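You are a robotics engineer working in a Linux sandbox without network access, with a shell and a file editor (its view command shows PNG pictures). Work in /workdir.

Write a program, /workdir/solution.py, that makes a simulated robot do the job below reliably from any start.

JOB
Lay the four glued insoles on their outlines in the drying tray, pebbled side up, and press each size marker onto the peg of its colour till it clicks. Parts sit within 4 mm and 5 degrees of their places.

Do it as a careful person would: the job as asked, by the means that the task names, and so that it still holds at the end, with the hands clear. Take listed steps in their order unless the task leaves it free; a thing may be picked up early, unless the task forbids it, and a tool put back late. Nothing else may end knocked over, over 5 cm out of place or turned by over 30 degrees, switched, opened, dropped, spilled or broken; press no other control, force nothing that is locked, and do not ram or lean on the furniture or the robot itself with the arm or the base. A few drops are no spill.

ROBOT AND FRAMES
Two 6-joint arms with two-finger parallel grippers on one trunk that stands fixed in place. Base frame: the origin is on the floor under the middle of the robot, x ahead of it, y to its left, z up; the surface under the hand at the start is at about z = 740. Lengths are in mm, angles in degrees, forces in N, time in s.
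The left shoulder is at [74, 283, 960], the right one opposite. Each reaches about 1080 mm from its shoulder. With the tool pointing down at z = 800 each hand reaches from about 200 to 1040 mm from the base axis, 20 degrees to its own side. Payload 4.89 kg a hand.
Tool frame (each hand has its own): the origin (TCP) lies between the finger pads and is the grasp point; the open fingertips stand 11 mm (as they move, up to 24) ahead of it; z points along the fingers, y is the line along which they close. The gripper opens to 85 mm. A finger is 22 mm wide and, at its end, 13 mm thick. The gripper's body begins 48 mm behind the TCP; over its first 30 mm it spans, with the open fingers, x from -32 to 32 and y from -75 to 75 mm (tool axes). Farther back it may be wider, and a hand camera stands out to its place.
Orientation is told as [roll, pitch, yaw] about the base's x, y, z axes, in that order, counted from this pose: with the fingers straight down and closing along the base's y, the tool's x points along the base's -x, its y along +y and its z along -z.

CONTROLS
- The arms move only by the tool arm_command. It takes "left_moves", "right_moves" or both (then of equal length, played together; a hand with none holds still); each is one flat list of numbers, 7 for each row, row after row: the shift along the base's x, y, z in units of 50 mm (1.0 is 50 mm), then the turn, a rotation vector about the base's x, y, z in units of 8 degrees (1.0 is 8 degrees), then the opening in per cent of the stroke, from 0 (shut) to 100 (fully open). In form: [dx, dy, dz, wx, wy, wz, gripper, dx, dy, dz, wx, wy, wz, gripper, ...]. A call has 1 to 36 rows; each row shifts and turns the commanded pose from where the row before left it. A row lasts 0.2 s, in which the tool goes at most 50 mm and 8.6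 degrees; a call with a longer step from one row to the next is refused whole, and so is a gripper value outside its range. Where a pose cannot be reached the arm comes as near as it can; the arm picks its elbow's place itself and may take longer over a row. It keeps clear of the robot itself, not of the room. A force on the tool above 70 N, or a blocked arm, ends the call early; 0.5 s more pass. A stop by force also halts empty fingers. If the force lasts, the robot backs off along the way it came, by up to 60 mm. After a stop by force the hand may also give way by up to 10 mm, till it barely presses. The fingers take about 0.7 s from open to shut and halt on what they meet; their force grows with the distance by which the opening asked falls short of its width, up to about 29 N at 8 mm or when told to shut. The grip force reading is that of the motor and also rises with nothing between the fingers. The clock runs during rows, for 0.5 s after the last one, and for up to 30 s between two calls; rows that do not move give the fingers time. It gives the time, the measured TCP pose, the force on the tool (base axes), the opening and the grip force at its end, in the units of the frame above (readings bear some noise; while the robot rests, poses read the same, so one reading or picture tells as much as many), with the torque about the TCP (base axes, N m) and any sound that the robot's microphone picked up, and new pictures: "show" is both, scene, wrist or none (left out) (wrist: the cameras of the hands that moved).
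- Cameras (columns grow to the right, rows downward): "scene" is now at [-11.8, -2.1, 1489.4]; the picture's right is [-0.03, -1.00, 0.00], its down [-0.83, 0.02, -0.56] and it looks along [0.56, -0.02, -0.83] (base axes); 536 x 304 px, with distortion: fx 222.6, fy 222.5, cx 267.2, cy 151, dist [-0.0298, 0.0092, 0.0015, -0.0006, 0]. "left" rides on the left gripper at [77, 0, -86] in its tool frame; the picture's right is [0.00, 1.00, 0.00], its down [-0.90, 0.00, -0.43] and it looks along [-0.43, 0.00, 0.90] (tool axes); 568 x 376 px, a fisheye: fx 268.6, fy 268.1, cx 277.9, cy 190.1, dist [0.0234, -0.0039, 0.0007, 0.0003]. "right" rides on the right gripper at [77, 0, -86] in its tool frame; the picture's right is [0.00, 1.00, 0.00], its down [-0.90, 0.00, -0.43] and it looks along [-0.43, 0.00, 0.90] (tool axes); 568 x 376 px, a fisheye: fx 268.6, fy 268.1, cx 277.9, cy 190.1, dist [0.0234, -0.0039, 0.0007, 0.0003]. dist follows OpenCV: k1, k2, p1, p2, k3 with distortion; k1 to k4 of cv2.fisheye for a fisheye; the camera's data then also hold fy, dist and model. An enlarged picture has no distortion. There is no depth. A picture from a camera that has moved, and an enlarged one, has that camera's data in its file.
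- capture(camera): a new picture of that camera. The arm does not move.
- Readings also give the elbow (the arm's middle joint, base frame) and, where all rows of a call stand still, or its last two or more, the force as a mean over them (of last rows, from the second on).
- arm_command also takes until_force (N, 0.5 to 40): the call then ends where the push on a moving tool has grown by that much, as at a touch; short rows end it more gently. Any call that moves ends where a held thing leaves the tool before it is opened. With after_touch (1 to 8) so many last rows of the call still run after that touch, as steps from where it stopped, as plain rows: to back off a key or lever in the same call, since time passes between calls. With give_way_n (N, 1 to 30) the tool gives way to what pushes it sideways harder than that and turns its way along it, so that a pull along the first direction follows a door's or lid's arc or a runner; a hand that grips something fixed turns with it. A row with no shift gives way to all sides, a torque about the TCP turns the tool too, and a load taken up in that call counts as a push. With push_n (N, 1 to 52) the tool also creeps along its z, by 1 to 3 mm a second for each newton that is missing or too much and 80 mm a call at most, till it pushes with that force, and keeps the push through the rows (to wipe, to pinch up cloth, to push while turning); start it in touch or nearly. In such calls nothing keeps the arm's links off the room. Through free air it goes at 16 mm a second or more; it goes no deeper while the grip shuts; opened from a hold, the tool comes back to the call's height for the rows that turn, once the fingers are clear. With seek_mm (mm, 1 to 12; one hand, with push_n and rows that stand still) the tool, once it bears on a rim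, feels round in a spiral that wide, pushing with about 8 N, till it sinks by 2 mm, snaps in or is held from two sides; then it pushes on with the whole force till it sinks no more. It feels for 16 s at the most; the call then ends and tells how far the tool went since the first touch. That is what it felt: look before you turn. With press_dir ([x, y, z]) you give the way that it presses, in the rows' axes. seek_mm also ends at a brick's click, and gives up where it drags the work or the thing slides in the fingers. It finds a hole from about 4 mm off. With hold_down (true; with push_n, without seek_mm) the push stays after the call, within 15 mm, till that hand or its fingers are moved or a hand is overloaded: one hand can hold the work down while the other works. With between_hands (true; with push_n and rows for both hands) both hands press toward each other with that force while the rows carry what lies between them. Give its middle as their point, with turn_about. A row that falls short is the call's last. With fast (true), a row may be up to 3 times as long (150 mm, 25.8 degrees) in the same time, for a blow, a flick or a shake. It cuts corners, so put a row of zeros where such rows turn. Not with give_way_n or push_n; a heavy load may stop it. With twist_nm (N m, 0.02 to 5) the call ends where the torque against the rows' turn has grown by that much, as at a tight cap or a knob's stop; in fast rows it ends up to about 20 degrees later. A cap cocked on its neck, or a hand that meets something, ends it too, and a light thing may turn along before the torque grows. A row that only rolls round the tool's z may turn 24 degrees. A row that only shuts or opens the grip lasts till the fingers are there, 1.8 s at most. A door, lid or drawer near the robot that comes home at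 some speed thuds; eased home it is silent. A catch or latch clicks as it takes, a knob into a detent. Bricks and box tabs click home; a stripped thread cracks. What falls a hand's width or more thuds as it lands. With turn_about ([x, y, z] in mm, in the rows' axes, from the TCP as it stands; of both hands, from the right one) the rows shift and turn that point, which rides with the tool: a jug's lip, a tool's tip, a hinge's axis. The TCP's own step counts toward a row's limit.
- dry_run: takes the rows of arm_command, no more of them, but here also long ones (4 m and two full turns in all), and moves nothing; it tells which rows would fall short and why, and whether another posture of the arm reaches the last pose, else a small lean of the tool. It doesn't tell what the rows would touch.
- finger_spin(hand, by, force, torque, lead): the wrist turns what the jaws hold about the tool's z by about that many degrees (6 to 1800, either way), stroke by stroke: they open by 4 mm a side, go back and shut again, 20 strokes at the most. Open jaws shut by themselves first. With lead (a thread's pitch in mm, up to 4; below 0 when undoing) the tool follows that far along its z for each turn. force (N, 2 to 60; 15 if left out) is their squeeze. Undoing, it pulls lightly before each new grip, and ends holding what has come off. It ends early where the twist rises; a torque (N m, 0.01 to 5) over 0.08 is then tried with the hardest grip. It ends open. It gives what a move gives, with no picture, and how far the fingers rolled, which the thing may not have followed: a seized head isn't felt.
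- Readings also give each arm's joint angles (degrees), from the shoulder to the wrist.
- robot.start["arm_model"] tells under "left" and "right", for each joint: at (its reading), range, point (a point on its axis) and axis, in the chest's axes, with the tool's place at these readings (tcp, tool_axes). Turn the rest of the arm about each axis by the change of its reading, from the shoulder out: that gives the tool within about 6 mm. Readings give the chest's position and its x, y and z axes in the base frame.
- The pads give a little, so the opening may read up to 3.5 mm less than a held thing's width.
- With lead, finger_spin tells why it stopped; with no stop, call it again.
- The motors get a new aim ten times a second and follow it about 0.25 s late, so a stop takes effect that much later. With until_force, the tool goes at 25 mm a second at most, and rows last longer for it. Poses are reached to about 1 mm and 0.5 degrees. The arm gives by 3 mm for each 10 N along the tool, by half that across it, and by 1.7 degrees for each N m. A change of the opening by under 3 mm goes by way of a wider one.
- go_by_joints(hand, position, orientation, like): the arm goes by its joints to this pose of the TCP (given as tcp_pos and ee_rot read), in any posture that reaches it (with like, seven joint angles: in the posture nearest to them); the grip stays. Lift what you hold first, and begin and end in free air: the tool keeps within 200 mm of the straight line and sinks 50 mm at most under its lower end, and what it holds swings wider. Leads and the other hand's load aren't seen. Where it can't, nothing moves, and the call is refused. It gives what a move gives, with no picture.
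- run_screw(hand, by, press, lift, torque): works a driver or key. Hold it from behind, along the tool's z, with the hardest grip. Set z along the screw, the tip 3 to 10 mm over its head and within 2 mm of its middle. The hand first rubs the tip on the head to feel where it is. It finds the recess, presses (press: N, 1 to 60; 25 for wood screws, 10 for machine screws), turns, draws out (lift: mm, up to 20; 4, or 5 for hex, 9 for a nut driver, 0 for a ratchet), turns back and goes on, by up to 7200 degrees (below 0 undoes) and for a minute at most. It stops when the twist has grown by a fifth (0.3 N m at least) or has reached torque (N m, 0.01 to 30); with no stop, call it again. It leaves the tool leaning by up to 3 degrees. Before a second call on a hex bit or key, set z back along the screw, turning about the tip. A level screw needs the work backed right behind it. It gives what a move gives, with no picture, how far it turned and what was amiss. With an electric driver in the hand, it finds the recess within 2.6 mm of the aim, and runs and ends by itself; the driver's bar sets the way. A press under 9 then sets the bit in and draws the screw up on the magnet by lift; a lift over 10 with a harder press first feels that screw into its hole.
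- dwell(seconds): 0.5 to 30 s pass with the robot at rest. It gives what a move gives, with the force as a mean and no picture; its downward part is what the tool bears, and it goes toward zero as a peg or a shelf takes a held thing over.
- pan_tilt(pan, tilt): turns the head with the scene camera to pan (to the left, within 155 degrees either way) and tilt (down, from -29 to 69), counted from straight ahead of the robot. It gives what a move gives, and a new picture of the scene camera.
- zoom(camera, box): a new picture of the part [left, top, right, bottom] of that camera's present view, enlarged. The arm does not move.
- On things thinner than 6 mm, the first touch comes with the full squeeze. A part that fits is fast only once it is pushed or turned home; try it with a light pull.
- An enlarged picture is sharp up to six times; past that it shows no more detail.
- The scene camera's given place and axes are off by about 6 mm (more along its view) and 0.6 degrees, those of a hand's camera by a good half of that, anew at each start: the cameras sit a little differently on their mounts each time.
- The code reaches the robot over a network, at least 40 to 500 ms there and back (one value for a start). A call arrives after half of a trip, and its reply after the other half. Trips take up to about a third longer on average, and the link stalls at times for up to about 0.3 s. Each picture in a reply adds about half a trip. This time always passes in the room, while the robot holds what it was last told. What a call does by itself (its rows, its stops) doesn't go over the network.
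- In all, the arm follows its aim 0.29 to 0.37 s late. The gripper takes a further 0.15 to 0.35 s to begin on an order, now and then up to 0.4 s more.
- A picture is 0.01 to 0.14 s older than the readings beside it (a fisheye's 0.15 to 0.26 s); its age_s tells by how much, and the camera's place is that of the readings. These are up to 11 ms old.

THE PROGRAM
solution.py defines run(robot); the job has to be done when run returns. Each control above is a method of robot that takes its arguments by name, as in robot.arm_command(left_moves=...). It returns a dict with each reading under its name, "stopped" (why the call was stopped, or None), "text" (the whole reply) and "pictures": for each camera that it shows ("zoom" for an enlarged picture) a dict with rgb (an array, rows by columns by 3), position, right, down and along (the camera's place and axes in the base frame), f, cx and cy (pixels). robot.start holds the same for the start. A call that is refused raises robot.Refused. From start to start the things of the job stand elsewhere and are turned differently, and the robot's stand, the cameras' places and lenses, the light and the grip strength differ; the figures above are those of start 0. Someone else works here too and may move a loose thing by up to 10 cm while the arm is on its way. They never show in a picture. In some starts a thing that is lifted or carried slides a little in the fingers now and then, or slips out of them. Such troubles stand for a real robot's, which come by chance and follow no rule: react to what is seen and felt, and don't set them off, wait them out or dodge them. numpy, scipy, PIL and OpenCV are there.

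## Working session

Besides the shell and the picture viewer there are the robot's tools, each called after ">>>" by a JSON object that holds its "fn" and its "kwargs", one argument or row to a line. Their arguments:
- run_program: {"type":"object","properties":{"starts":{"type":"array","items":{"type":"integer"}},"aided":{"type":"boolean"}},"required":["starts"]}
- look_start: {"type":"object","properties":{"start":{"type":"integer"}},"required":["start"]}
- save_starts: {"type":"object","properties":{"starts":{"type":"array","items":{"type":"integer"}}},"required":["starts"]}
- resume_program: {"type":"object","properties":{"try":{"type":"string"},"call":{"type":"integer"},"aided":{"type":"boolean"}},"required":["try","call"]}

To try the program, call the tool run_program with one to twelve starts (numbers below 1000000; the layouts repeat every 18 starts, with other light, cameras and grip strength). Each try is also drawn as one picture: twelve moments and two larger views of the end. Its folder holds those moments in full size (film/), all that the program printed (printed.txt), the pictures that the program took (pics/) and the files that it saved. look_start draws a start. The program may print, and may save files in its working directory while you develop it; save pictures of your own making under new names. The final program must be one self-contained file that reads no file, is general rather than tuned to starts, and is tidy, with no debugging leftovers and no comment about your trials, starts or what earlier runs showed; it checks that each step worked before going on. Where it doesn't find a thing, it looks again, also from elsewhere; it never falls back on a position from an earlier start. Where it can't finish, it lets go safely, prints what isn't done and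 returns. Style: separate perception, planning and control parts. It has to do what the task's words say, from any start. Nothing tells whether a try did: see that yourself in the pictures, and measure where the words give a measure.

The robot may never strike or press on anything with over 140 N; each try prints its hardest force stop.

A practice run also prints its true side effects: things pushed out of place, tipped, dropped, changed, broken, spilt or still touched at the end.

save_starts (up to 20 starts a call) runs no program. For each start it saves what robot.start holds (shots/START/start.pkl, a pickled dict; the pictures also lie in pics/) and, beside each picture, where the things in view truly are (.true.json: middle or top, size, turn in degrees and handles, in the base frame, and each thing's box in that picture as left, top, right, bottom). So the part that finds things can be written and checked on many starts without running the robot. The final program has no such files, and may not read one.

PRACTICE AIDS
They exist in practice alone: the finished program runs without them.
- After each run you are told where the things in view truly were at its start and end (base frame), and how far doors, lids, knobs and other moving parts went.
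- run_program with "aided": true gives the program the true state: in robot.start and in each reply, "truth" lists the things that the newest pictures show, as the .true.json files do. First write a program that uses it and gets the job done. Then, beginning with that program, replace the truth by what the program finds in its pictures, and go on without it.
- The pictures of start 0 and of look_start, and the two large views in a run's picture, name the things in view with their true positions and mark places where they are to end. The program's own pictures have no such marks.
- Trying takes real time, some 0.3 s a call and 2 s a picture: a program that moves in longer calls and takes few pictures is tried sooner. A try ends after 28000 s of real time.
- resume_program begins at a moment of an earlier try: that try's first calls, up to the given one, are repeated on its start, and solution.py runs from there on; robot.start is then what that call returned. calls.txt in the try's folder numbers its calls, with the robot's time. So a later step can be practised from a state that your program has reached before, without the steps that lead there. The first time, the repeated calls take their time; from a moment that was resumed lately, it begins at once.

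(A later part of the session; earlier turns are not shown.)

```bash
cd /workdir/dev; sed -n 520,560p p1_perception.py; cat p2_planning.py
```

```text
    """A marker's pose near a guess, and its misfit."""
    pose = refined(guess, lambda p: marker_misfit(sightings, p), slack, 0.4)
    return pose, max(np.percentile(np.abs(sighting.misfit(pose)), 70) for sighting in sightings)


def marker_axis(sightings, near):
    """A marker's pose from views from several sides, however it lies, but with either end up."""
    centred = origin(refined(frame(near), lambda p: marker_misfit(sightings, p), (40, 40, 40, 0, 0, 0), 5.0))
    leans = [(0, 0, 0)] + [angle * way for angle in (45, 90) for way in lifted(circle(1, corners=6))]
    fits = [fit_marker(sightings, frame(centred, lean), TUMBLED_SLACK)[0] for lean in leans]
    return min(fits, key=lambda pose: np.abs(marker_misfit(sightings, pose)).sum())


def end_on(sightings, pose):
    """The sightings that see an end of the marker well enough to read it."""
    return [sighting for sighting in sightings if abs(sighting.facing(pose)) > 0.55]


def resolve_marker(sightings, pose):
    """A marker's pose with z toward its number and y level, and its misfit."""
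    if sum(each.facing(pose) * (1 if each.shows_number(pose) else -1) for each in end_on(sightings, pose)) < 0:
        pose = pose @ frame(turn=180 * X)
    pose, misfit = fit_marker(sightings, pose, TUMBLED_SLACK)
    for flip in (0, 180):
        if abs(tilt(pose) - flip) < 7:
            return fit_marker(sightings, frame(origin(pose), flip * Y), (5, 5, 5, 0, 0, 0))
    level = unit(np.cross(Z, pose[:3, 2]))
    return frame_of_axes(origin(pose), np.cross(level, pose[:3, 2]), level, pose[:3, 2]), misfit


def shows_mounted(view, marker, tray):
    """Whether an enlarged picture shows a marker down on the disc round its peg."""
    seat = marker.seat(tray)
    shape = np.vstack([MARKER_RIMS, lifted(circle(PEG_DISC_RADIUS), -PEG_SEAT - MARKER_HALF_HEIGHT)])
    sighting = MarkerSighting(view, marker.colour, origin(seat))
    return sighting.found and np.percentile(np.abs(sighting.misfit(seat, shape)), 85) < 1.8


# ======================================================================================================
# Planning
# ======================================================================================================

@dataclass
class Workplace:
    """Where everything was last seen, and which parts are in their places."""
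    table_z: float = NOMINAL_TABLE_Z
    tray: np.ndarray = None
    board: np.ndarray = None
    loose: dict = field(default_factory=dict)
    done: set = field(default_factory=set)

    def pose_of(self, part):
        return part.seat(self.tray) if part in self.done else self.loose.get(part)

    def move_board(self, board):
        """Take a new pose for the board; the loose parts keep their places beside it."""
        change = board @ inverse(self.board)
        self.board, self.loose = board, {part: change @ pose for part, pose in self.loose.items()}

    def insole_levels(self):
        return [self.table_z + z for z in (0, TRAY_FLOOR + TRAY_RAIL_TOP, BOARD_THICKNESS + BOARD_RAIL_TOP)]

    def prisms(self, without):
        """Everything on the table but one part, each as the corners of its top."""
        half_x, half_y = TRAY_HALF
        tray = [(rectangle(*TRAY_HALF), 0)]
        tray += [(rectangle(half_x, 2, (0, side * (half_y - 2))), TRAY_RIM_TOP - TRAY_FLOOR) for side in (1, -1)]
        tray += [(rectangle(2, half_y, (side * (half_x - 2), 0)), TRAY_RIM_TOP - TRAY_FLOOR) for side in (1, -1)]
        tray += [(rectangle(half_x, 2, (0, y)), TRAY_RAIL_TOP) for y in TRAY_RAILS]
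        tray += [(circle(2.5, pin), TRAY_PIN_TOP) for insole in INSOLES for pin in insole.pins()]
        tray += [(circle(5, peg), PEG_TOP) for peg in PEGS.values()]
        board = [(rectangle(*BOARD_HALF), 0)]
        board += [(rectangle(BOARD_HALF[0], 5, (0, y)), BOARD_RAIL_TOP) for y in BOARD_RAILS]
        board += [(circle(4, dowel), BOARD_RAIL_TOP) for dowel in BOARD_DOWELS]
        for pose, shapes in ((self.tray, tray), (self.board, board)):
            yield from (mapped(pose, lifted(polygon, top)) for polygon, top in shapes)
        for part in INSOLES + MARKERS:
            if part != without and self.pose_of(part) is not None:
                points = mapped(self.pose_of(part), part.body())
                yield lifted(cv2.convexHull(np.float32(points[:, :2]))[:, 0], points[:, 2].max() + 4)


class Relief:
    """The height of everything on the table, to tell how much room the hand has."""
    MARGINS = ((5, 0.0), (3, 0.5), (2, 2.0), (1, 5.0))

    def __init__(self, place, without):
        prisms = sorted(place.prisms(without), key=lambda prism: prism[:, 2].max())
        corners = np.vstack(prisms)[:, :2]
        self.corner = corners.min(0) - 300
        height = np.full((np.ptp(corners, axis=0) + 600).astype(int), place.table_z, np.float32)
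        for prism in prisms:
            fill(height, prism[:, :2] - self.corner, prism[:, 2].max())
        # The leaflet stands behind the work, so the hand keeps over a slope there.
        behind = np.arange(len(height)) + self.corner[0] - corners[:, 0].max() - 10
        height = np.maximum(height, np.float32(place.table_z + np.minimum(1.5 * behind, 280))[:, None])
        self.grown = [cv2.dilate(height, cv2.getStructuringElement(cv2.MORPH_ELLIPSE, (2 * margin + 1,) * 2))
                      + margin * 0.75 for margin, _ in self.MARGINS]

    def crowding(self, tool, width, opening):
        """A cost for the hand at a pose with its fingers between two openings; infinite where it would touch."""
        points = mapped(tool, hand_points(round(width), round(opening)))
        rows, columns = np.clip(np.round(points[:, :2] - self.corner), 0, np.array(self.grown[0].shape) - 1).astype(int).T
        return next((cost for grown, (_, cost) in zip(self.grown, self.MARGINS)
                     if (points[:, 2] >= grown[rows, columns]).all()), np.inf)


@lru_cache
def hand_points(width, opening):
    return np.vstack(finger_points(width, 2.5) + finger_points(opening, 2.5) + [HAND_BODY])


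# ---- Arms --------------------------------------------------------------------------------------------

def tool_pose(position, yaw, lean=(0, 0, 0)):
    return frame(position, lean) @ frame(turn=yaw * Z) @ FINGERS_DOWN


def lean_and_yaw(tool):
    axis = np.cross(-Z, tool[:3, 2])
    lean = axis / max(norm(axis), 1e-9) * np.degrees(np.arctan2(norm(axis), -tool[2, 2]))
    return lean, heading(frame(turn=-lean) @ tool @ FINGERS_DOWN)


class Arm:
    """What an arm reaches, and by which way."""
    SIDE_OFFSET, WRIST_LINK, WRIST_TO_TCP = 134.0, 100.0, 242.0
    STRETCH = (130.0, 230.0, 770.0, 803.0)
    ROLL_LIMIT = 166.0

    def __init__(self, name, start):
        self.name = name
        self.base = np.add(start["chest position"], start["arm_model"][name]["point"][0])
        self.side = np.sign(self.base[1])

    def azimuth(self, point):
        """The direction of the arm's plane when its wrist is over a point."""
        x, y = (point - self.base)[:2]
        return np.degrees(np.arctan2(y, x) + self.side * np.arcsin(min(self.SIDE_OFFSET / np.hypot(x, y), 1)))

    def wrist(self, tool):
        return origin(tool) - self.WRIST_TO_TCP * tool[:3, 2]

    def strain(self, tool):
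        """A cost for how near a pose is to the arm's limits; infinite beyond them."""
        wrist, angle = self.wrist(tool), np.radians(self.azimuth(self.wrist(tool)))
        across = np.array([-np.sin(angle), np.cos(angle), 0])
        link = unit(np.cross(tool[:3, 2], across))
        forearm_end = wrist - self.WRIST_LINK * link
        stretch = norm(np.cross(forearm_end - self.base, across))
        roll = abs(np.degrees(np.arctan2(tool[:3, 1] @ link, tool[:3, 1] @ np.cross(link, tool[:3, 2]))))
        cramped = norm((wrist - self.base)[:2]) < self.SIDE_OFFSET + 25 or forearm_end[2] < NOMINAL_TABLE_Z + 120
        if cramped or roll > self.ROLL_LIMIT:
            return np.inf
        return roll / 360 + np.interp(stretch, self.STRETCH, (3, 0, 0, 3), left=np.inf, right=np.inf)

    def viewpoint(self, target, yaw, distance, lean=(0, 0, 0)):
        """A pose with the fingers aimed at a target from a distance, leaning further where reach needs it."""
        outward = np.cross(-Z, unit(lifted((target - self.base)[:2])))
        poses = [(abs(extra) / 10, tool_pose(target, yaw, lean + extra * outward) @ frame(-distance * Z))
                 for extra in range(-32, 33, 8)]
        cost, pose = min(((cost + self.strain(pose), pose) for cost, pose in poses), key=lambda pair: pair[0])
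        return pose if np.isfinite(cost) else None

    def end_views(self, marker):
        """Yaws and leans that turn the hand's camera toward either end of a marker, the handiest first."""
        def view(way):
            way = unit(way * (1, 1, 0) + 1e-6 * X)
            return np.degrees(np.arctan2(-way[1], -way[0])), 25 * np.cross(Z, way)

        views = [view(side * marker[:3, 2]) for side in (1, -1)]
        return sorted(views, key=lambda each: abs(wrapped(each[0] - self.azimuth(origin(marker)))))

    def unwound(self, tool):
        """The tool's lean, and its yaw counted so that the last joint stays inside its range."""
        (lean, yaw), azimuth = lean_and_yaw(tool), self.azimuth(self.wrist(tool))
        return np.append(lean, azimuth + wrapped(yaw - azimuth))

    def sweep(self, start, end, step, pivot=(0, 0, 0)):
        """Legs of poses, each eased in and out, that carry a point of the tool straight to its new place."""
        first, last = [np.append(mapped(tool, pivot), self.unwound(tool)) for tool in (start, end)]
        turn = norm((last - first)[3:6]) + abs((last - first)[6])
        rows = 1.5 * max(norm((last - first)[:3]) / step + turn * norm(pivot) / 57 / step, turn / min(8.0, step / 4))
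        legs = int(rows // 30) + 1
        times = np.linspace(0, 1, int(rows / legs) + 4)[1:]
        for leg in range(legs):
            values = first + np.outer((leg + times ** 2 * (3 - 2 * times)) / legs, last - first)
            yield [tool_pose(v[:3], v[6], v[3:6]) @ frame(-np.asarray(pivot)) for v in values]

    def rest_pose(self):
        position = self.base + (370, self.side * 210, 90)
        return tool_pose(position, self.azimuth(position))


# ---- Grasps and transfers ----------------------------------------------------------------------------

@dataclass
class Grasp:
    """The tool's pose in a part's frame, the width that it shuts on, and its opening on the way in."""
    tool: np.ndarray
    width: float
    opening: float


@dataclass
class Transfer:
    """A grasp, the tool's pose for taking the part, the part's pose at the end, and the way gone so far."""
    grasp: Grasp
    pick: np.ndarray
    arm: Arm = None
    goal: np.ndarray = None
    to_seat: bool = True
    trail: tuple = ()

    @property
    def place(self):
        return self.goal @ self.grasp.tool


PLANS_TO_TRY = 12
RELEASE_GAP = 8.0
MARKER_ON_ITS_SIDE = frame(turn=90 * Y)


def pinch_at(contact, yaw, lean, width, depth):
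    """The tool's pose, leaning about the line of closing, with the fingertips a depth beyond a point."""
    return tool_pose(contact, yaw) @ frame(turn=lean * Y) @ frame((depth - tip_reach(width)) * Z)


def waist_pinch(insole, station):
    """How flat pads come to rest on an insole's edges round a station: (width, middle, turn)."""
    def pinch(turn):
        pads = frame((0, station, 0), turn * Z)
        edge = mapped(inverse(pads), lifted(insole.contour(1440)[0]))
        across = edge[np.abs(edge[:, 1]) < FINGER_HALF_WIDTH, 0]
        return np.ptp(across), mapped(pads, (across.max() + across.min()) / 2 * X), turn

    return min(map(pinch, np.arange(-15, 15.1, 0.5)), key=lambda result: result[0])


@lru_cache
def insole_grasps(insole):
    """Grasps with their costs, all by the edges and so clear of the glue."""
    grasps = []
    for station in (-31, -21, -43, -55, -67):
        width, middle, turn = waist_pinch(insole, station * insole.scale)
        for yaw, lean, depth, gap in product((90, -90), (0, 8, -8, 15, -15), (3, 1.5, 0, -2), (16, 8)):
            cost = abs(station + 31) / 12 + (yaw < 0) / 2 + abs(lean) / 10 + (3 - depth) * 0.6 + (16 - gap) / 4
            grasps.append((cost, Grasp(pinch_at(middle, yaw + turn, lean, width, depth), width, width + gap)))
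    return grasps


def side_grasps(pose):
    """Grasps round a marker with their costs. Unless it stands on an end, the fingers close along its level y."""
    width = 2 * MARKER_RADIUS
    if tilt(pose) < 1:
        choices = product(range(0, 360, 15), (0, 8, -8, 16, -16), (7, 4, 0, -3), (0,), (18, 8))
    elif tilt(pose) > 179:
        choices = product(range(0, 360, 15), (125, 135, 145, -125, -135, -145), (7, 5, 3), (0, -4), (18, 8))
    else:
        choices = product((0, 180), range(-180, 180, 10), (7, 5, 3), (0, 4, -4), (18, 8))
    return [((abs(lean) / 10 if tilt(pose) < 1 else 0) + (7 - depth) * 0.3 + abs(offset) / 10 + (18 - gap) / 5,
             Grasp(pinch_at(offset * Z, yaw, lean, width, depth), width, width + gap))
            for yaw, lean, depth, offset, gap in choices]


def end_grasps():
    """Grasps by both ends of a lying marker, with their costs."""
    width = 2 * MARKER_HALF_HEIGHT
    return [(abs(lean) / 10 + (7 - depth) * 0.3 + (18 - gap) / 5,
             Grasp(inverse(MARKER_ON_ITS_SIDE) @ pinch_at((0, 0, 0), yaw, lean, width, depth), width, width + gap))
            for yaw, lean, depth, gap in product((90, -90), (0, 15, -15, 30, -30), (7, 4, 1), (18, 8))]


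def leaning_cost(tool):
    lean = norm(lean_and_yaw(tool)[0])
    return (lean / 35) ** 2 if lean < 62 else np.inf


def cheapest_first(options, *stages):
    """Complete (cost, option) pairs stage by stage; a stage gives the ways to go on and their added costs."""
    order = count()
    queue = sorted((cost, next(order), 0, option) for cost, option in options)
    while queue:
        cost, _, level, option = heapq.heappop(queue)
        if level == len(stages):
            yield option
            continue
        for extra, successor in stages[level](option):
            if np.isfinite(extra):
                heapq.heappush(queue, (cost + extra, next(order), level + 1, successor))


def transfers(arms, relief, pose, grasps, *choose_goal):
    """The ways to take a part from its pose to a goal, the best first. Arms and grasps come with costs."""
    def pick(grasp):
        tool = pose @ grasp.tool
        yield leaning_cost(tool), Transfer(grasp, tool)

    def room_at_pick(plan):
        yield relief.crowding(plan.pick, plan.grasp.width, plan.grasp.opening), plan

    def choose_arm(plan):
        return ((cost + arm.strain(plan.pick), replace(plan, arm=arm)) for cost, arm in arms)

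    def reach_at_place(plan):
        spin = abs(plan.arm.unwound(plan.place)[3] - plan.arm.unwound(plan.pick)[3])
        yield plan.arm.strain(plan.place) + spin / 120, plan

    def room_at_place(plan):
        yield relief.crowding(plan.place, plan.grasp.width, plan.grasp.width + RELEASE_GAP), plan

    return cheapest_first(grasps, pick, room_at_pick, choose_arm, *choose_goal, reach_at_place, room_at_place)


def insole_transfers(arms, place, insole):
    def on_outline(plan):
        yield 0, replace(plan, goal=insole.seat(place.tray))

    return islice(transfers(arms, Relief(place, insole), place.loose[insole], insole_grasps(insole), on_outline),
                  PLANS_TO_TRY)


def marker_transfers(arms, place, marker):
    """Ways on to the peg for an upright marker; then ways to set it on the empty board for a new grasp."""
    def on_peg(plan):
        closing = np.degrees(np.arctan2(plan.grasp.tool[1, 1], plan.grasp.tool[0, 1]))
        for end, askew in product((0, 180), (0, 20, -20)):
            yield abs(askew) / 15, replace(plan, goal=marker.seat(place.tray) @ frame(turn=(end + askew - closing) * Z))

    def tipped(plan):
        """Let go a little tipped, it falls upright; held by its lower end, it is first laid on its side."""
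        lean = lean_and_yaw(plan.grasp.tool)[0]
        for tip in (0, 10, 20, 28) if norm(lean) < 105 else (90,):
            goal = frame(turn=-tip * lean / max(norm(lean), 1e-9))
            yield min(tip / 16, 4) ** 2 + leaning_cost(goal @ plan.grasp.tool), replace(plan, goal=goal, to_seat=False)

    def on_board(plan):
        foot = mapped(plan.goal, MARKER_RIMS)[:, 2].min()
        spots = sorted(range(-150, 151, 75), key=lambda x: norm(mapped(place.board, x * X) - origin(place.tray)))
        for (rank, x), yaw in product(enumerate(spots), range(0, 360, 45)):
            yield rank / 4, replace(plan, goal=place.board @ frame((x, 0, -foot), yaw * Z) @ plan.goal)

    def on_its_side(plan):
        yield 0, replace(plan, goal=MARKER_ON_ITS_SIDE, to_seat=False)

    pose, relief = place.loose[marker], Relief(place, marker)
    if tilt(pose) < 1:
        yield from islice(transfers(arms, relief, pose, side_grasps(pose), on_peg), PLANS_TO_TRY)
    yield from islice(transfers(arms, relief, pose, side_grasps(pose), tipped, on_board), PLANS_TO_TRY)
    yield from islice(transfers(arms, relief, pose, end_grasps(), on_its_side, on_board), PLANS_TO_TRY)


def marker_route(place, start):
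    """Points from a marker's place to the lane between the pegs, away from the table's edge and round the glue."""
    route = []
    x, y, _ = mapped(inverse(place.board), start)
    if abs(x) < BOARD_HALF[0] and abs(y) > 100:
        route.append(mapped(place.board, (x, np.copysign(100, y), 0)))
    x, y, _ = mapped(inverse(place.tray), route[0] if route else start)
    lane, side = PEGS["red"][1], np.copysign(TRAY_HALF[0] + 25, x)
    if y > lane and (abs(x) > TRAY_HALF[0] or y > TRAY_HALF[1]):
        corners = [(side, y)] if abs(x) < abs(side) else []
        route += list(mapped(place.tray, lifted(corners + [(side, lane)])))
    return route + [mapped(place.tray, (-8, lane, 0))]
```

```bash
cd /workdir/dev; sed -n 1,330p p3_control.py
```

```text
# ======================================================================================================
# Control
# ======================================================================================================

# Longest steps of a row, and heights over the table.
FREE_STEP, CARRY_STEP, CLOSE_STEP = 40.0, 24.0, 10.0
TRAVEL_HEIGHT = 100.0
INSOLE_CARRY_HEIGHT = 60.0
MARKER_CARRY_HEIGHT = 54.0
# Turn, distance and sideways lean of the hand.
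CALIBRATION_VIEWS = ((135, 150, 0), (65, 110, 20), (0, 90, -20), (-135, 120, 0), (-65, 150, 10))


class Hand:
    """One arm's moves, fingers and camera."""

    def __init__(self, robot, name):
        self.robot, self.name = robot, name
        self.arm = Arm(name, robot.start)
        self.fix = CameraFix()
        self.reading = robot.start
        self.commanded, self.asked_opening = self.pose, STROKE
        self.lens = View(robot.start["pictures"][name], self.fix)
        self.camera_in_tool = inverse(self.pose) @ self.lens.stated

    def read(self, key):
        return np.array(self.reading[f"{self.name}_{key}"])

    @property
    def pose(self):
        turn = Rotation.from_euler("xyz", self.read("ee_rot"), degrees=True).as_rotvec(degrees=True)
        return frame(self.read("tcp_pos"), turn) @ FINGERS_DOWN

    def heard_click(self):
        return any(word in str(self.reading.get("heard")) for word in ("snap", "click"))

    def holds(self, grasp):
        return self.asked_opening == 0 and abs(self.read("opening") - grasp.width) < 5

    def moves(self, poses):
        rows = [(*(origin(end) - origin(start)) / 50, *turn_between(start, end) / 8, 100 * self.asked_opening / STROKE)
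                for start, end in zip([self.commanded] + poses, poses)]
        return {f"{self.name}_moves": [float(value) for row in rows for value in row]}

    def play(self, poses, **options):
        """Run poses as rows. Readings carry the joints' backlash, so they only nudge the commanded pose."""
        self.reading = self.robot.arm_command(**self.moves(poses), **options)
        on_course = not self.reading["stopped"] and is_near(self.pose, poses[-1], 3, 1.5)
        self.commanded = blended(poses[-1], self.pose, 0.2 if on_course else 1)
        return self.reading["stopped"]

    def can_follow(self, goals):
        poses = []
        for start, end in zip([self.commanded] + goals, goals):
            sweep = list(chain(*self.arm.sweep(start, end, FREE_STEP)))
            poses += sweep[::-len(sweep) // 8][::-1]
        return "fall short" not in self.robot.dry_run(**self.moves(poses))["text"]

    def move(self, goal, step=FREE_STEP, pivot=(0, 0, 0)):
        for leg in self.arm.sweep(self.commanded, goal, step, pivot):
            stopped = self.play(leg + leg[-1:])
            if stopped:
                raise Setback(f"a move was cut short: {stopped}")
        if not is_near(self.pose, goal, 6, 3):
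            raise Setback(f"the {self.name} hand did not arrive")

    def rise(self, z, step=FREE_STEP):
        if self.pose[2, 3] < z - 12:
            self.move(at_height(self.commanded, z), step)

    def travel(self, goal, floor):
        """Go to a pose, crossing the table no lower than the floor."""
        self.rise(floor)
        self.move(at_height(goal, max(goal[2, 3], floor)))
        if goal[2, 3] < floor - 1:
            self.move(goal, CARRY_STEP)

    def feel(self, goal, force):
        """Go slowly toward a pose close by; tells whether a force stopped the hand."""
        rows = min(int(norm(origin(goal) - origin(self.commanded)) / 3) + 1, 36)
        return bool(self.play([blended(self.commanded, goal, (row + 1) / rows) for row in range(rows)], until_force=force))

    def seek_down(self, force):
        self.play([self.commanded] * 3, push_n=force, seek_mm=5, press_dir=[0, 0, -1])
        self.commanded = self.pose

    def set_opening(self, opening):
        self.asked_opening = min(opening, STROKE)
        self.play([self.commanded])

    def park(self, table_z):
        if not is_near(self.pose, self.arm.rest_pose(), 20, 10):
            self.travel(self.arm.rest_pose(), table_z + TRAVEL_HEIGHT)

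    def look(self):
        view = View(self.robot.capture(camera=self.name)["pictures"][self.name], self.fix)
        for block in gripper_blocks(self.read("opening")):
            view.hide(mapped(self.pose, block))
        return view

    def look_closely(self, point):
        """An enlarged picture of what lies round a point."""
        middle = self.lens.project(point, self.pose @ self.camera_in_tool @ self.fix.mount)
        corner = np.clip(middle - 60, 0, np.array(self.lens.clear.shape[::-1]) - 120)
        box = [int(value) for value in (*corner, *(corner + 120))]
        return View(self.robot.zoom(camera=self.name, box=box)["pictures"]["zoom"], self.fix)


class Observer:
    """Takes the cameras to where they see things, and keeps the workplace up to date."""

    def __init__(self, robot, hands, place):
        self.robot, self.hands, self.place = robot, hands, place
        self.head_fix = CameraFix()
        self.tray_is_exact = False

    # ---- Head camera ----

    def survey(self):
        """Find the tray, the board and all loose parts roughly."""
        for hand in self.hands:
            hand.park(self.place.table_z)
        self.place.loose, self.tray_is_exact = {}, False
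        wide = self.find_furniture()
        for centre in (self.place.board, self.place.tray):
            if self.missing():
                box = wide.box_round(mapped(centre, lifted(rectangle(BOARD_HALF[0] + 130, BOARD_HALF[1] + 110))))
                self.search(View(self.robot.zoom(camera="scene", box=box)["pictures"]["zoom"], self.head_fix), centre)

    def find_furniture(self):
        ahead = np.array([520, 0, self.place.table_z])
        for pan, down in (self.robot.start["head pan, tilt"], (0, 55), (-25, 55), (20, 55), (0, 42), (0, 68)):
            view = View(self.robot.pan_tilt(pan=pan, tilt=down)["pictures"]["scene"], self.head_fix)
            found = find_tray_and_board(view, ahead, (280, 600))
            if found:
                (self.place.tray, self.place.board), self.head_fix.cast = found, view.cast
                return view
        raise Setback("the tray and the board are not in sight")

    def missing(self):
        return [part for part in INSOLES + MARKERS if self.place.pose_of(part) is None]

    def search(self, view, area):
        """Look for the missing parts on and round the board or the tray."""
        place, span = self.place, (250, 310)
        for part in self.missing():
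            if part in INSOLES:
                fit = find_insole(view, part, origin(area), span, place.table_z)
                if fit and fit.support > 0.7:
                    place.loose[part] = fit.pose
            else:
                spots = self.loose_marker_spots(view, part, origin(area), span)
                if spots:
                    place.loose[part] = frame(spots[0])

    def loose_marker_spots(self, view, marker, centre, span):
        spots = marker_spots(view, marker.colour, np.array([*centre[:2], self.place.table_z + 15]), span)
        return [spot for spot in spots if norm(spot - origin(marker.seat(self.place.tray))) > 22]

    # ---- Hand cameras ----

    def engage(self, hand):
        """Make a hand ready for work: the other one out of its way, its camera calibrated, the tray measured."""
        for other in self.hands:
            if other is not hand:
                other.park(self.place.table_z)
        if not hand.fix.calibrated:
            self.calibrate(hand)
        if not self.tray_is_exact and not any(self.view_tray(hand, turn, 130) for turn in (0, 70, -70)):
            raise Setback("the tray is not in sight")
        return hand

    def hand_for(self, point):
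        """The hand that is best placed to look at a point."""
        def cost(hand):
            pose = hand.arm.viewpoint(point, hand.arm.azimuth(point), 100)
            return np.inf if pose is None else norm(lean_and_yaw(pose)[0]) + 25 * (not hand.fix.calibrated)

        hand = min(self.hands, key=cost)
        if np.isinf(cost(hand)):
            raise Setback("it lies out of reach")
        return self.engage(hand)

    def aim(self, hand, target, yaw, distance, lean=(0, 0, 0)):
        """Take a hand's camera to a viewpoint; tells whether it could."""
        pose = hand.arm.viewpoint(target, yaw, distance, lean)
        if pose is None or not hand.can_follow([pose]):
            return False
        hand.travel(pose, min(pose[2, 3], self.place.table_z + TRAVEL_HEIGHT))
        return True

    def view_tray(self, hand, turn, distance, lean=0):
        """Measure the tray from a viewpoint over it; gives the sighting, or None."""
        toward_arm = lifted((hand.arm.base - origin(self.place.tray))[:2])
        target = origin(self.place.tray) + unit(toward_arm) * np.clip(norm(toward_arm) - 650, -60, 140)
        if not self.aim(hand, target, hand.arm.azimuth(target) + turn, distance, lean * X):
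            return None
        view = hand.look()
        if not hand.fix.calibrated:
            hand.fix.cast = view.cast = floor_cast(view, self.place.tray)
        found = find_tray(view, self.place.tray)
        if found:
            self.place.tray, self.tray_is_exact = found[0], hand.fix.calibrated
        return found and found[1]

    def calibrate(self, hand):
        """Learn how a hand's camera sits on its mount by viewing the tray's dots from all round."""
        for _ in range(3):
            sightings = [self.view_tray(hand, *viewpoint) for viewpoint in CALIBRATION_VIEWS]
            sightings = [sighting for sighting in sightings if sighting]
            if len(sightings) >= 4:
                mount, tray, misfit = solve_mount(sightings, self.place.tray)
                if misfit < 0.4:
                    hand.fix.mount, hand.fix.calibrated = mount, True
                    self.place.tray, self.tray_is_exact = tray, True
                    return
        raise Setback(f"the {hand.name} camera could not be calibrated")

    def note_tray(self, view):
        """Renew the tray's pose from a view; tells whether the view shows it."""
        found = confirm_tray(view, self.place.tray) or find_tray(view, self.place.tray)
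        if found:
            self.place.tray = found[0]
        return bool(found)

    def look_at_tray(self, hand):
        """A view that shows the tray, from where the hand is or else from higher up."""
        for _ in range(3):
            view = hand.look()
            if self.note_tray(view):
                return view
            hand.rise(hand.pose[2, 3] + 35, CLOSE_STEP)
        raise Setback("the tray is not where it was")

    def note_surroundings(self, view, point):
        """Renew the poses of the board and the tray where they lie next to a point."""
        def is_next_to(pose):
            return (np.abs(mapped(inverse(pose), point)[:2]) < np.add(BOARD_HALF, 60)).all()

        board = find_board(view, self.place.board) if is_next_to(self.place.board) else None
        if board is not None:
            self.place.move_board(board)
        if is_next_to(self.place.tray):
            self.note_tray(view)

    def last_seen(self, part):
        """Where to look for a part; one that the head camera missed is searched for from above."""
        for area in (self.place.board, self.place.tray):
            for x in (0, -120, 120):
                if self.place.pose_of(part) is None:
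                    target = mapped(area, x * X)
                    hand = self.hand_for(target)
                    if self.aim(hand, target, 0, 220):
                        self.search(hand.look(), area)
        if self.place.pose_of(part) is None:
            raise Setback("it is not in sight")
        return self.place.pose_of(part)

    def inspect_insole(self, insole):
        """Measure an insole's pose from two sides."""
        place, views = self.place, []
        hand = self.hand_for(origin(self.last_seen(insole)))
        for side in (-1, 1, 0):
            pose = place.loose[insole]
            azimuth = hand.arm.azimuth(origin(pose))
            yaw = azimuth + (heading(pose) + 180 - azimuth) % 180 - 90
            if len(views) == 2 or not self.aim(hand, origin(pose) + frame(turn=yaw * Z)[:3, :3] @ (-15, 45 * side, 0), yaw, 115):
                continue
            view = hand.look()
            if not views:
                self.note_surroundings(view, origin(pose))
            fit = fit_insole([view], insole, place.loose[insole], LYING_SLACK)
            if fit.support < 0.75:
                fit, views = find_insole(view, insole, origin(pose), 150, place.table_z), []
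            if not fit or fit.support < 0.6:
                raise Setback("it is not where it was")
            place.loose[insole] = fit.pose
            views.append(view)
        fit = lying_insole(views, insole, place.loose[insole], place.insole_levels()) if views else None
        if not fit or fit.support < 0.7:
            raise Setback("its pose is unclear")
        place.loose[insole] = fit.pose
        return fit.pose

    def inspect_marker(self, marker):
        """Measure a marker's pose from three sides."""
        place = self.place
        hand = self.hand_for(origin(self.last_seen(marker)))
        spot = origin(place.loose[marker])
        for _ in range(3):
            if not self.aim(hand, spot, hand.arm.azimuth(spot), 110):
                raise Setback("it lies out of reach")
            view = hand.look()
            self.note_surroundings(view, spot)
            spots = self.loose_marker_spots(view, marker, spot, 130)
            if not spots:
                raise Setback("it is not where it was")
            aimed, spot = spot, min(spots, key=lambda other: norm(other - spot))
            if norm(spot - aimed) < 30:
                break
        sightings = [self.sight_marker(hand, marker, spot, hand.arm.azimuth(spot) + turn) for turn in (0, 110, -110)]
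        sightings = [sighting for sighting in sightings if sighting]
        if len(sightings) < 2:
            raise Setback("it is not seen from two sides")
        pose = marker_axis(sightings, spot)
        for yaw, lean in hand.arm.end_views(pose):
            if not end_on(sightings, pose):
                sightings += filter(None, [self.sight_marker(hand, marker, origin(pose), yaw, lean)])
        pose, misfit = resolve_marker(sightings, pose)
        if misfit > 1.4 or not end_on(sightings, pose):
            raise Setback("its pose is unclear")
        place.loose[marker] = pose

    def sight_marker(self, hand, marker, spot, yaw, lean=(0, 0, 0)):
        if self.aim(hand, spot, yaw, 85, lean):
            sighting = MarkerSighting(hand.look_closely(spot), marker.colour, spot)
            return sighting if sighting.found else None
        return None

    def check_marker(self, marker):
        """Whether a marker sits on its peg."""
        peg = origin(marker.seat(self.place.tray))
        hand = self.hand_for(peg)
        for turn in (0, 90, -90):
            if self.aim(hand, peg, hand.arm.azimuth(peg) + turn, 75):
                self.look_at_tray(hand)
                if shows_mounted(hand.look_closely(origin(marker.seat(self.place.tray))), marker, self.place.tray):
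                    return True
        return False
```

```bash
cd /workdir/dev; sed -n 330,600p p3_control.py; cat hooks.py; cat lv.py; cat exp.py
```

```text
class Job:
    def __init__(self, robot):
        self.robot = robot
        self.place = Workplace()
        self.hands = [Hand(robot, "right"), Hand(robot, "left")]
        self.observer = Observer(robot, self.hands, self.place)
        self.in_hand = None

    def carry_out(self):
        self.attempt("survey", self.observer.survey)
        for _ in range(3):
            for part in INSOLES + MARKERS:
                if part not in self.place.done:
                    self.attempt(part.name, self.lay_insole if part in INSOLES else self.mount_marker, part)
            for part in INSOLES + MARKERS:
                if part in self.place.done:
                    self.attempt(f"check of the {part.name}", self.review, part)
            if not self.undone():
                return

    def undone(self):
        return [part.name for part in INSOLES + MARKERS if part not in self.place.done]

    def attempt(self, title, step, *arguments):
        """Run a step; after a setback get clear, look round again and repeat it."""
        for turn in range(8):
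            try:
                if turn:
                    self.get_clear()
                    self.observer.survey()
                return step(*arguments)
            except (Setback, self.robot.Refused) as trouble:
                print(f"{title}: {trouble}")
        raise Setback(f"{title} did not work")

    def get_clear(self):
        """Set down what is held where it was taken from, and lift the hands off the work."""
        if self.in_hand:
            (hand, plan), self.in_hand = self.in_hand, None
            if hand.holds(plan.grasp):
                self.put_back(hand, plan)
            hand.set_opening(plan.grasp.width + RELEASE_GAP)
        for hand in self.hands:
            hand.rise(self.place.table_z + TRAVEL_HEIGHT, CLOSE_STEP)

    def put_back(self, hand, plan):
        try:
            height = max(pose[2, 3] for pose in (hand.commanded, *plan.trail))
            for pose in (hand.commanded, *plan.trail[::-1]):
                if not is_near(at_height(pose, height), hand.commanded, 3, 2):
                    hand.move(at_height(pose, height), CARRY_STEP)
            hand.feel(shifted(plan.pick, -3 * Z), 2.5)
        except Setback as trouble:
            print(f"while setting a part down: {trouble}")

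    def choose(self, planner, part):
        """The best transfer for a part that an arm can follow, and its hand."""
        arms = [(3.0 * (not hand.fix.calibrated), hand.arm) for hand in self.hands]
        for plan in planner(arms, self.place, part):
            hand = self.observer.engage(next(hand for hand in self.hands if hand.arm is plan.arm))
            if hand.can_follow([shifted(plan.pick, 50 * Z), plan.pick, shifted(plan.place, 50 * Z), plan.place]):
                return hand, plan
        raise Setback("no grasp is free and in reach")

    def pick_up(self, hand, plan, part, look_again):
        """Hover over a part, see that it still lies there, and shut the fingers on it."""
        pose, grasp = self.place.loose[part], plan.grasp
        hover = mapped(pose, part.body())[:, 2].max() + 12 - mapped(plan.pick, tip_reach(grasp.opening) * Z)[2]
        hand.set_opening(grasp.opening)
        hand.travel(shifted(plan.pick, hover * Z), self.place.table_z + TRAVEL_HEIGHT)
        seen = look_again(pose)
        if seen is None or not is_near(seen, pose, 4, 4):
            raise Setback("it has moved")
        plan.pick = seen @ grasp.tool
        if not is_near(seen, pose, 1, 1):
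            hand.move(shifted(plan.pick, hover * Z), CLOSE_STEP)
        if hand.feel(plan.pick, 3) and hand.pose[2, 3] > plan.pick[2, 3] + 2.5:
            raise Setback("a finger met something on the way down")
        self.in_hand = hand, plan
        held = inverse(hand.pose) @ seen
        hand.set_opening(0)
        if not hand.holds(grasp):
            raise Setback("the fingers did not shut on it as expected")
        return shifted(held, (inverse(grasp.tool)[1, 3] - held[1, 3]) * Y)

    def carry(self, hand, plan, goal, step, pivot=(0, 0, 0)):
        hand.move(goal, step, pivot)
        plan.trail += (goal,)
        if not hand.holds(plan.grasp):
            raise Setback("it slipped out of the fingers")

    def let_go(self, hand, plan, part, pose):
        hand.set_opening(plan.grasp.width + RELEASE_GAP)
        self.in_hand = None
        self.place.loose[part] = pose
        hand.rise(self.place.table_z + TRAVEL_HEIGHT, CLOSE_STEP)

    # ---- Insoles ----

    def lay_insole(self, insole):
        self.review(insole)
        if insole in self.place.done:
            return
        hand, plan = self.choose(insole_transfers, insole)

        def look_again(pose):
            fit = fit_insole([hand.look()], insole, pose, FLAT_SLACK)
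            return fit.pose if fit.support > 0.7 else None

        held = self.pick_up(hand, plan, insole, look_again)
        height = max(self.place.table_z + INSOLE_CARRY_HEIGHT, (hand.pose @ held)[2, 3] + 25)
        for pose, step in ((hand.pose @ held, CLOSE_STEP), (insole.seat(self.place.tray), CARRY_STEP)):
            self.carry(hand, plan, at_height(pose, height) @ inverse(held), step, origin(held))
        held = self.lower_insole(hand, plan, insole, held)
        self.let_go(hand, plan, insole, insole.seat(self.place.tray))
        self.review(insole)
        if insole not in self.place.done:
            raise Setback("it does not lie flat on its outline")

    def align_insole(self, hand, plan, insole, held):
        """Bring a held insole just over its pins, going by one picture of both it and the tray."""
        for _ in range(6):
            fit = held_insole(self.observer.look_at_tray(hand), insole, hand.pose @ held)
            if fit.support < 0.6:
                raise Setback("it is not seen in the fingers")
            held = inverse(hand.pose) @ fit.pose
            hover = shifted(insole.seat(self.place.tray), 21 * Z)
            if is_near(fit.pose, hover, 1.3, 0.7):
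                return held
            if norm((origin(hover) - origin(fit.pose))[:2]) > 12:
                hand.rise(hand.pose[2, 3] + self.place.table_z + INSOLE_CARRY_HEIGHT - fit.pose[2, 3], CLOSE_STEP)
                hover = at_height(hover, (hand.pose @ held)[2, 3])
            self.carry(hand, plan, hover @ inverse(held), CLOSE_STEP, origin(held))
            if is_near(fit.pose, hover, 2.5, 1.2) and hover[2, 3] < insole.seat(self.place.tray)[2, 3] + 22:
                return held
        raise Setback("it could not be brought over its outline")

    def lower_insole(self, hand, plan, insole, held):
        for _ in range(4):
            held = self.align_insole(hand, plan, insole, held)
            hover, seated = hand.pose, insole.seat(self.place.tray) @ inverse(held)
            hand.feel(shifted(seated, -1.5 * Z), 2.5)
            if hand.pose[2, 3] - seated[2, 3] < 5:
                return held
            self.carry(hand, plan, shifted(hover, 8 * Z), CLOSE_STEP, origin(held))
        raise Setback("it catches on the tray's pins")

    # ---- Markers ----

    def mount_marker(self, marker):
        if self.place.pose_of(marker) is None:
            self.review(marker)
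        for _ in range(4):
            if marker in self.place.done:
                return
            self.observer.inspect_marker(marker)
            hand, plan = self.choose(marker_transfers, marker)

            def look_again(pose):
                sighting = MarkerSighting(hand.look_closely(origin(pose)), marker.colour, origin(pose))
                if sighting.found:
                    pose, misfit = fit_marker([sighting], pose, (3, 3, 0.3, 0, 0, 0))
                    return pose if misfit < 1.5 else None

            held = self.pick_up(hand, plan, marker, look_again)
            height = max(self.place.table_z + MARKER_CARRY_HEIGHT, (hand.pose @ held)[2, 3] + 25)
            self.carry(hand, plan, at_height(hand.pose @ held, height) @ inverse(held), CLOSE_STEP, origin(held))
            if plan.to_seat:
                self.press_on_peg(hand, plan, marker, held)
            else:
                self.stand_on_board(hand, plan, marker, held)
        raise Setback("it could not be stood upright within reach of its peg")

    def stand_on_board(self, hand, plan, marker, held):
        goal, carried = plan.goal, hand.pose @ held
        over_goal = at_height(goal, carried[2, 3])
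        for pose in (shifted(carried, origin(over_goal) - origin(carried)), over_goal):
            self.carry(hand, plan, pose @ inverse(held), CARRY_STEP, origin(held))
        self.carry(hand, plan, shifted(goal, 12 * Z) @ inverse(held), CLOSE_STEP, origin(held))
        hand.feel(shifted(goal, -3 * Z) @ inverse(held), 2)
        self.let_go(hand, plan, marker, goal)

    def press_on_peg(self, hand, plan, marker, held):
        place, carried = self.place, hand.pose @ held
        seated = inverse(marker.seat(place.tray)) @ plan.goal
        *route, lane = [np.array([*point[:2], carried[2, 3]]) for point in marker_route(place, origin(carried))]
        for point in route:
            self.carry(hand, plan, shifted(carried, point - origin(carried)) @ inverse(held), CARRY_STEP, origin(held))
        for _ in range(3):
            self.carry(hand, plan, shifted(plan.goal, lane - origin(plan.goal)) @ inverse(held), CARRY_STEP, origin(held))
            held = self.marker_in_fingers(hand, marker, held)
            goal = self.align_marker(hand, plan, marker, seated @ inverse(held))
            if self.push_home(hand, goal):
                break
            self.carry(hand, plan, at_height(hand.commanded, plan.trail[-1][2, 3]), CLOSE_STEP)
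        else:
            raise Setback("it did not click")
        self.let_go(hand, plan, marker, marker.seat(place.tray))
        self.review(marker)
        if marker not in place.done:
            raise Setback("it does not sit on its peg")

    def align_marker(self, hand, plan, marker, tool_on_seat):
        """Bring a held marker just over its peg; gives the tool's pose at which it will be home."""
        self.observer.look_at_tray(hand)
        for _ in range(3):
            aimed = marker.seat(self.place.tray) @ tool_on_seat
            self.carry(hand, plan, at_height(aimed, hand.pose[2, 3]), CARRY_STEP)
            self.observer.look_at_tray(hand)
            goal = marker.seat(self.place.tray) @ tool_on_seat
            if is_near(goal, aimed, 3, 2):
                hand.move(shifted(goal, (PEG_TOP - PEG_SEAT + 4) * Z), CLOSE_STEP)
                return goal
        raise Setback("the tray does not stay in place")

    def marker_in_fingers(self, hand, marker, held):
        """The marker's pose in the tool's frame, measured anew if it has slid."""
        expected = hand.pose @ held
        sighting = MarkerSighting(hand.look_closely(origin(expected)), marker.colour, origin(expected))
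        if not sighting.found or np.percentile(np.abs(sighting.misfit(expected)), 80) < 1.0:
            return held
        middle = shifted(hand.pose, origin(expected) - origin(hand.pose))
        offset = inverse(middle) @ expected
        slid = refined(middle, lambda pose: sighting.misfit(pose @ offset), (4, 0.3, 4, 0, 12, 0), 0.5)
        return inverse(hand.pose) @ slid @ offset

    def push_home(self, hand, goal):
        """Push a marker down its peg, feeling for the peg if it bears on it; tells whether it is fast."""
        hand.feel(shifted(goal, -3 * Z), 8)
        if not hand.heard_click() and hand.pose[2, 3] > goal[2, 3] + 4:
            hand.seek_down(10)
        if not hand.heard_click():
            hand.feel(shifted(hand.commanded, -6 * Z), 10)
        clicked = hand.heard_click()
        return clicked or (hand.pose[2, 3] < goal[2, 3] + 4 and self.resists_pull(hand))

    def resists_pull(self, hand):
        return hand.feel(shifted(hand.commanded, 8 * Z), 3)

    # ---- Checks ----

    def review(self, part):
        """Look at a part and note whether it is in its place."""
        place = self.place
        if part in place.done:
            place.loose[part] = place.pose_of(part)
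            place.done.discard(part)
        if part in INSOLES:
            in_place = is_seated(part, self.observer.inspect_insole(part), place.tray)
        else:
            in_place = self.observer.check_marker(part)
        if in_place:
            place.done.add(part)
            place.loose.pop(part, None)


def run(robot):
    job = Job(robot)
    try:
        job.carry_out()
    except Setback as trouble:
        print(f"Stopped: {trouble}.")
    try:
        job.get_clear()
        for hand in job.hands:
            hand.park(job.place.table_z)
    except (Setback, robot.Refused) as trouble:
        print(f"The hands could not be parked: {trouble}.")
    print("Not done: " + ", ".join(job.undone()) if job.undone() else "All insoles and markers are in their places.")
# ---- development hooks ----
import pickle as _pk, time as _time, traceback as _tb
np.set_printoptions(precision=1, suppress=True, linewidth=220)
_LOG = open("log.txt", "w"); _STATE = dict(truth=None, n=0, t=0, views=[], job=None)
def _log(*a): print(f"[{_STATE['n']}|{_STATE['t']:.0f}]", *a, file=_LOG, flush=True)
def _pr(T): return "None" if T is None else "(%.1f %.1f %.1f | %.1f t%.1f)" % (*origin(T), heading(T), tilt(T))
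def _tool(T):
    l, y = lean_and_yaw(T); return "(%.1f %.1f %.1f | y%.1f l%.1f,%.1f)" % (*origin(T), y, *l[:2])
def _truth(name, near=None):
    t = _STATE["truth"] or []
    t = [x for x in t if x["name"] == ("size marker" if "marker" in name else name)]
    if near is not None: t = sorted(t, key=lambda x: norm(np.array(x["centre"]) - near))[:1]
    return " ".join("true%s y%s t%s z%s" % (x["centre"], x["yaw"], x["tilt"], x["foot_top_z"]) for x in t)
class _Proxy:
    def __init__(s, r): s._r = r; s.start = r.start; s.Refused = r.Refused
    def __getattr__(s, k):
        f = getattr(s._r, k)
        def g(**kw):
            t0 = _time.time(); r = f(**kw); c = _STATE.setdefault("time", {}).setdefault(k, [0, 0]); c[0] += 1; c[1] = round(c[1] + _time.time() - t0, 1); _STATE["n"] += 1; _STATE["t"] = r.get("t", _STATE["t"])
            if r.get("pictures") and "truth" in r: _STATE["truth"] = r["truth"]
            if r.get("heard"): _log("HEARD", r["heard"])
            if k == "dry_run" and "fall short" in r["text"]: _log("dry:", r["text"][:260].replace("\n", " "))
            if r.get("stopped") and "as much as was asked" not in r["stopped"]: _log("STOP", r["stopped"])
            if "seek_mm" in kw: _log("SEEK", r["text"].split("\n")[-3:])
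            return r
        return g
def _wrap(owner, name, after):
    f = owner[name] if isinstance(owner, dict) else getattr(owner, name)
    def g(*a, **k):
        r = f(*a, **k)
        try: after(r, *a, **k)
        except Exception: _log("hook error", _tb.format_exc())
        return r
    owner.__setitem__(name, g) if isinstance(owner, dict) else setattr(owner, name, g)
_G = globals()
def _vi(v): return getattr(v, "num", None)
def _keep(v, h=None, *a):
    v.num = _STATE["n"]
    _STATE["views"].append(dict(n=v.num, pic=v.picture, mount=inverse(v.stated) @ v.pose, cast=v.cast, tool=h and h.pose, opening=h and h.read("opening"), truth=_STATE["truth"], hand=h and h.name))
_wrap(Hand, "look", _keep); _wrap(Hand, "look_closely", _keep)
_wrap(Observer, "search", lambda r, o, v, a: (_keep(v) if not hasattr(v, "num") else None, _log("search", _vi(v), {p.name: _pr(T) for p, T in o.place.loose.items()})))
_wrap(Hand, "move", lambda r, h, g, *a, **k: _log("  move", h.name, _tool(g), "err", origin(h.pose) - origin(g), turn_between(g, h.pose)))
_wrap(Hand, "feel", lambda r, h, g, f: _log("  feel", _tool(g), "stopped" if r else "free", "at", origin(h.pose) - origin(g), "F", h.read("wrist_force"), "T", h.read("wrist_torque") * 100))
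_wrap(Hand, "set_opening", lambda r, h, o: _log("  grip", round(o, 1), h.read("opening"), h.read("grip_force")))
_wrap(_G, "find_tray", lambda r, v, l: _log(" tray", _vi(v), r and (_pr(r[0]), len(r[1].dots))))
_wrap(_G, "confirm_tray", lambda r, v, l: _log(" confirm", _vi(v), r and (_pr(r[0]), len(r[1].dots))))
_wrap(_G, "find_board", lambda r, v, l: _log(" board", _vi(v), _pr(r)))
_wrap(_G, "find_tray_and_board", lambda r, v, *a: _log("furniture", r and [_pr(x) for x in r], v.cast * 100))
_wrap(_G, "solve_mount", lambda r, s, t: _log("mount", len(s), origin(r[0]), turn_between(frame(), r[0]) * 10, _pr(r[1]), round(r[2], 2), s[-1].view.cast * 100, _truth("drying tray")))
_wrap(_G, "find_insole", lambda r, v, i, *a: _log(" find", i.name, r and (_pr(r.pose), round(r.support, 2))))
_wrap(_G, "fit_insole", lambda r, vs, i, g, sl, *a: _vi(vs[0]) and _log("   fit", [_vi(v) for v in vs], sl, _pr(r.pose), round(r.support, 2)))
_wrap(_G, "lying_insole", lambda r, vs, i, *a: _log(" lying", i.name, _pr(r.pose), round(r.support, 2), _truth(i.name)))
_wrap(_G, "held_insole", lambda r, v, i, e: _log(" held", _pr(r.pose), round(r.support, 2), "expected", _pr(e), _truth(i.name)))
_wrap(_G, "is_seated", lambda r, i, p, t: _log(" seated", r, _pr(inverse(i.seat(t)) @ p)))
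_wrap(_G, "resolve_marker", lambda r, s, n: _log(" marker", [_vi(x.view) for x in s], _pr(r[0]), r[0][:3, 2], round(r[1], 2), [(float(round(x.facing(r[0]), 2)), int(x.shows_number(r[0]))) for x in s], _truth("marker", origin(n))))
_wrap(_G, "fit_marker", lambda r, s, g, sl: len(s) == 1 and _log(" marker again", _vi(s[0].view), _pr(r[0]), round(r[1], 2), _truth("marker", origin(g))))
def _mounted(r, v, m, t):
    seat = m.seat(t); s = MarkerSighting(v, m.colour, origin(seat))
    shape = np.vstack([MARKER_RIMS, lifted(circle(PEG_DISC_RADIUS), -17)])
    _log(" mounted", _vi(v), r, s.found and np.percentile(np.abs(s.misfit(seat, shape)), [50, 85, 100]), _pr(seat), _truth("marker", origin(seat)))
_wrap(_G, "shows_mounted", _mounted)
_wrap(Job, "marker_in_fingers", lambda r, j, h, m, e: _log(" in fingers", _pr(h.pose @ r), "expected", _pr(h.pose @ e), _truth("marker", origin(h.pose @ e))))
_wrap(Job, "choose", lambda r, j, p, part: _log("PLAN", part.name, r[0].name, _tool(r[1].pick), "->", _tool(r[1].place), "w%.1f o%.1f" % (r[1].grasp.width, r[1].grasp.opening), r[1].to_seat))
_print = print
def print(*a, **k):
    _print(*a, **k)
    if "file" not in k: _log("PRINT", *a)
_run = run
def run(robot):
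    t0 = _time.time()
    try: _run(_Proxy(robot))
    finally:
        for v in _STATE["views"]: v["pic"] = dict(v["pic"], rgb=cv2.imencode(".png", v["pic"]["rgb"])[1])
        _pk.dump(_STATE["views"], open("views.pkl", "wb")); print("calls", _STATE["n"], "real", round(_time.time() - t0), "sim", _STATE["t"], _STATE["time"], "cpu", round(_time.process_time()))
import pickle,sys,time,glob
sys.path[:0]=['/workdir/dev','/workdir']
from sol import *
from mont import mont
np.set_printoptions(precision=2,suppress=True,linewidth=200)
def pr(T): return "None" if T is None else "(%.1f %.1f %.1f | %.1f t%.1f)" % (*origin(T), heading(T), tilt(T))
def load(run):
    V={}
    for d in pickle.load(open(glob.glob(f'/workdir/runs/{run}*/views.pkl')[0],'rb')):
        pic=dict(d['pic'],rgb=cv2.imdecode(d['pic']['rgb'],1));v=View(pic,CameraFix(d['mount'],d['cast']))
        if pic.get('model')=='fisheye':
            for b in gripper_blocks(d['opening']): v.hide(mapped(d['tool'],b))
        v.d=d;V[d['n']]=v
    return V
def bgr(v): return np.ascontiguousarray(np.uint8(v.rgb)[...,::-1])
def draw(im,v,pts,c=(255,0,255)):
    for q in v.project(pts).reshape(-1,2):
        if np.abs(q).max()<3000: cv2.circle(im,tuple(int(x) for x in np.round(q)),0,c,-1)
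    return im
def truth(v,name,z=None):
    t=[x for x in v.d['truth'] or [] if x['name']==name]
    return t and frame((*t[0]['centre'][:2],z or t[0]['centre'][2]),t[0]['yaw']*Z)
if __name__=='__main__':
    V=load(sys.argv[1]);mont([bgr(V[int(n)]) for n in sys.argv[2:]],'/workdir/pics/a.png',min(3,len(sys.argv)-2))
def run(robot):
    hand = Hand(robot, "right"); Hand(robot, "left").park(740)
    def truth(tag):
        c = robot.capture(camera="right")
        T = {x["name"]: x for x in c["truth"]}
        print(tag, np.round(origin(hand.pose), 1), "F", hand.read("wrist_force"), "op", hand.read("opening"), hand.reading.get("heard"), hand.reading.get("stopped"), [(n[:7], x["centre"], x["yaw"], x["tilt"]) for n, x in T.items() if n.endswith("t insole")])
        return T
    def pose(T, ins):
        x = T[ins.name]; return frame((*x["centre"][:2], x["centre"][2] - 4.3), x["yaw"] * Z)
    def take(T, ins, depth):
        w, mid, turn = waist_pinch(ins, -31 * ins.scale)
        tool = pose(T, ins) @ pinch_at(mid, 90 + turn, 0, w, depth)
        hand.set_opening(w + 14); hand.travel(shifted(tool, 25 * Z), 840); hand.feel(tool, 3); truth("down"); hand.set_opening(0)
        return w
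    SR, SL, LL, LR = INSOLES
    hand.travel(tool_pose((550, 200, 880), 0), 880); T = truth("start")
    w = take(T, SL, 3)
    hand.move(shifted(hand.commanded, 40 * Z), 10)
    dy = T[LL.name]["centre"][1] + 22 - T[SL.name]["centre"][1]
    hand.move(shifted(hand.commanded, dy * Y), 24); hand.set_opening(w + 8); hand.rise(880); robot.dwell(seconds=30); T = truth("dropped")
    take(T, SL, -2)
    try:
        for i in range(3):
            hand.move(shifted(hand.commanded, 10 * Z), 5); truth("lifted")
        hand.move(shifted(hand.commanded, -dy * Y), 24); truth("carried")
        hand.feel(shifted(hand.commanded, -45 * Z), 2)
    except Setback as e: print(e)
    hand.set_opening(w + 8); hand.rise(880); T = truth("set down")
    hand.set_opening(0)
    top = origin(pose(T, SR)) + (9 + 24) * Z
    hand.travel(tool_pose(top + 10 * Z, 0), 840); hand.feel(tool_pose(top - 6 * Z, 0), 2); truth("touch")
    try:
        for i in range(3):
            hand.move(shifted(hand.commanded, 10 * Z), 5); truth("lifted from glue")
    except Setback as e: print(e)
    hand.set_opening(60); truth("opened")
    hand.rise(900); truth("end")
```

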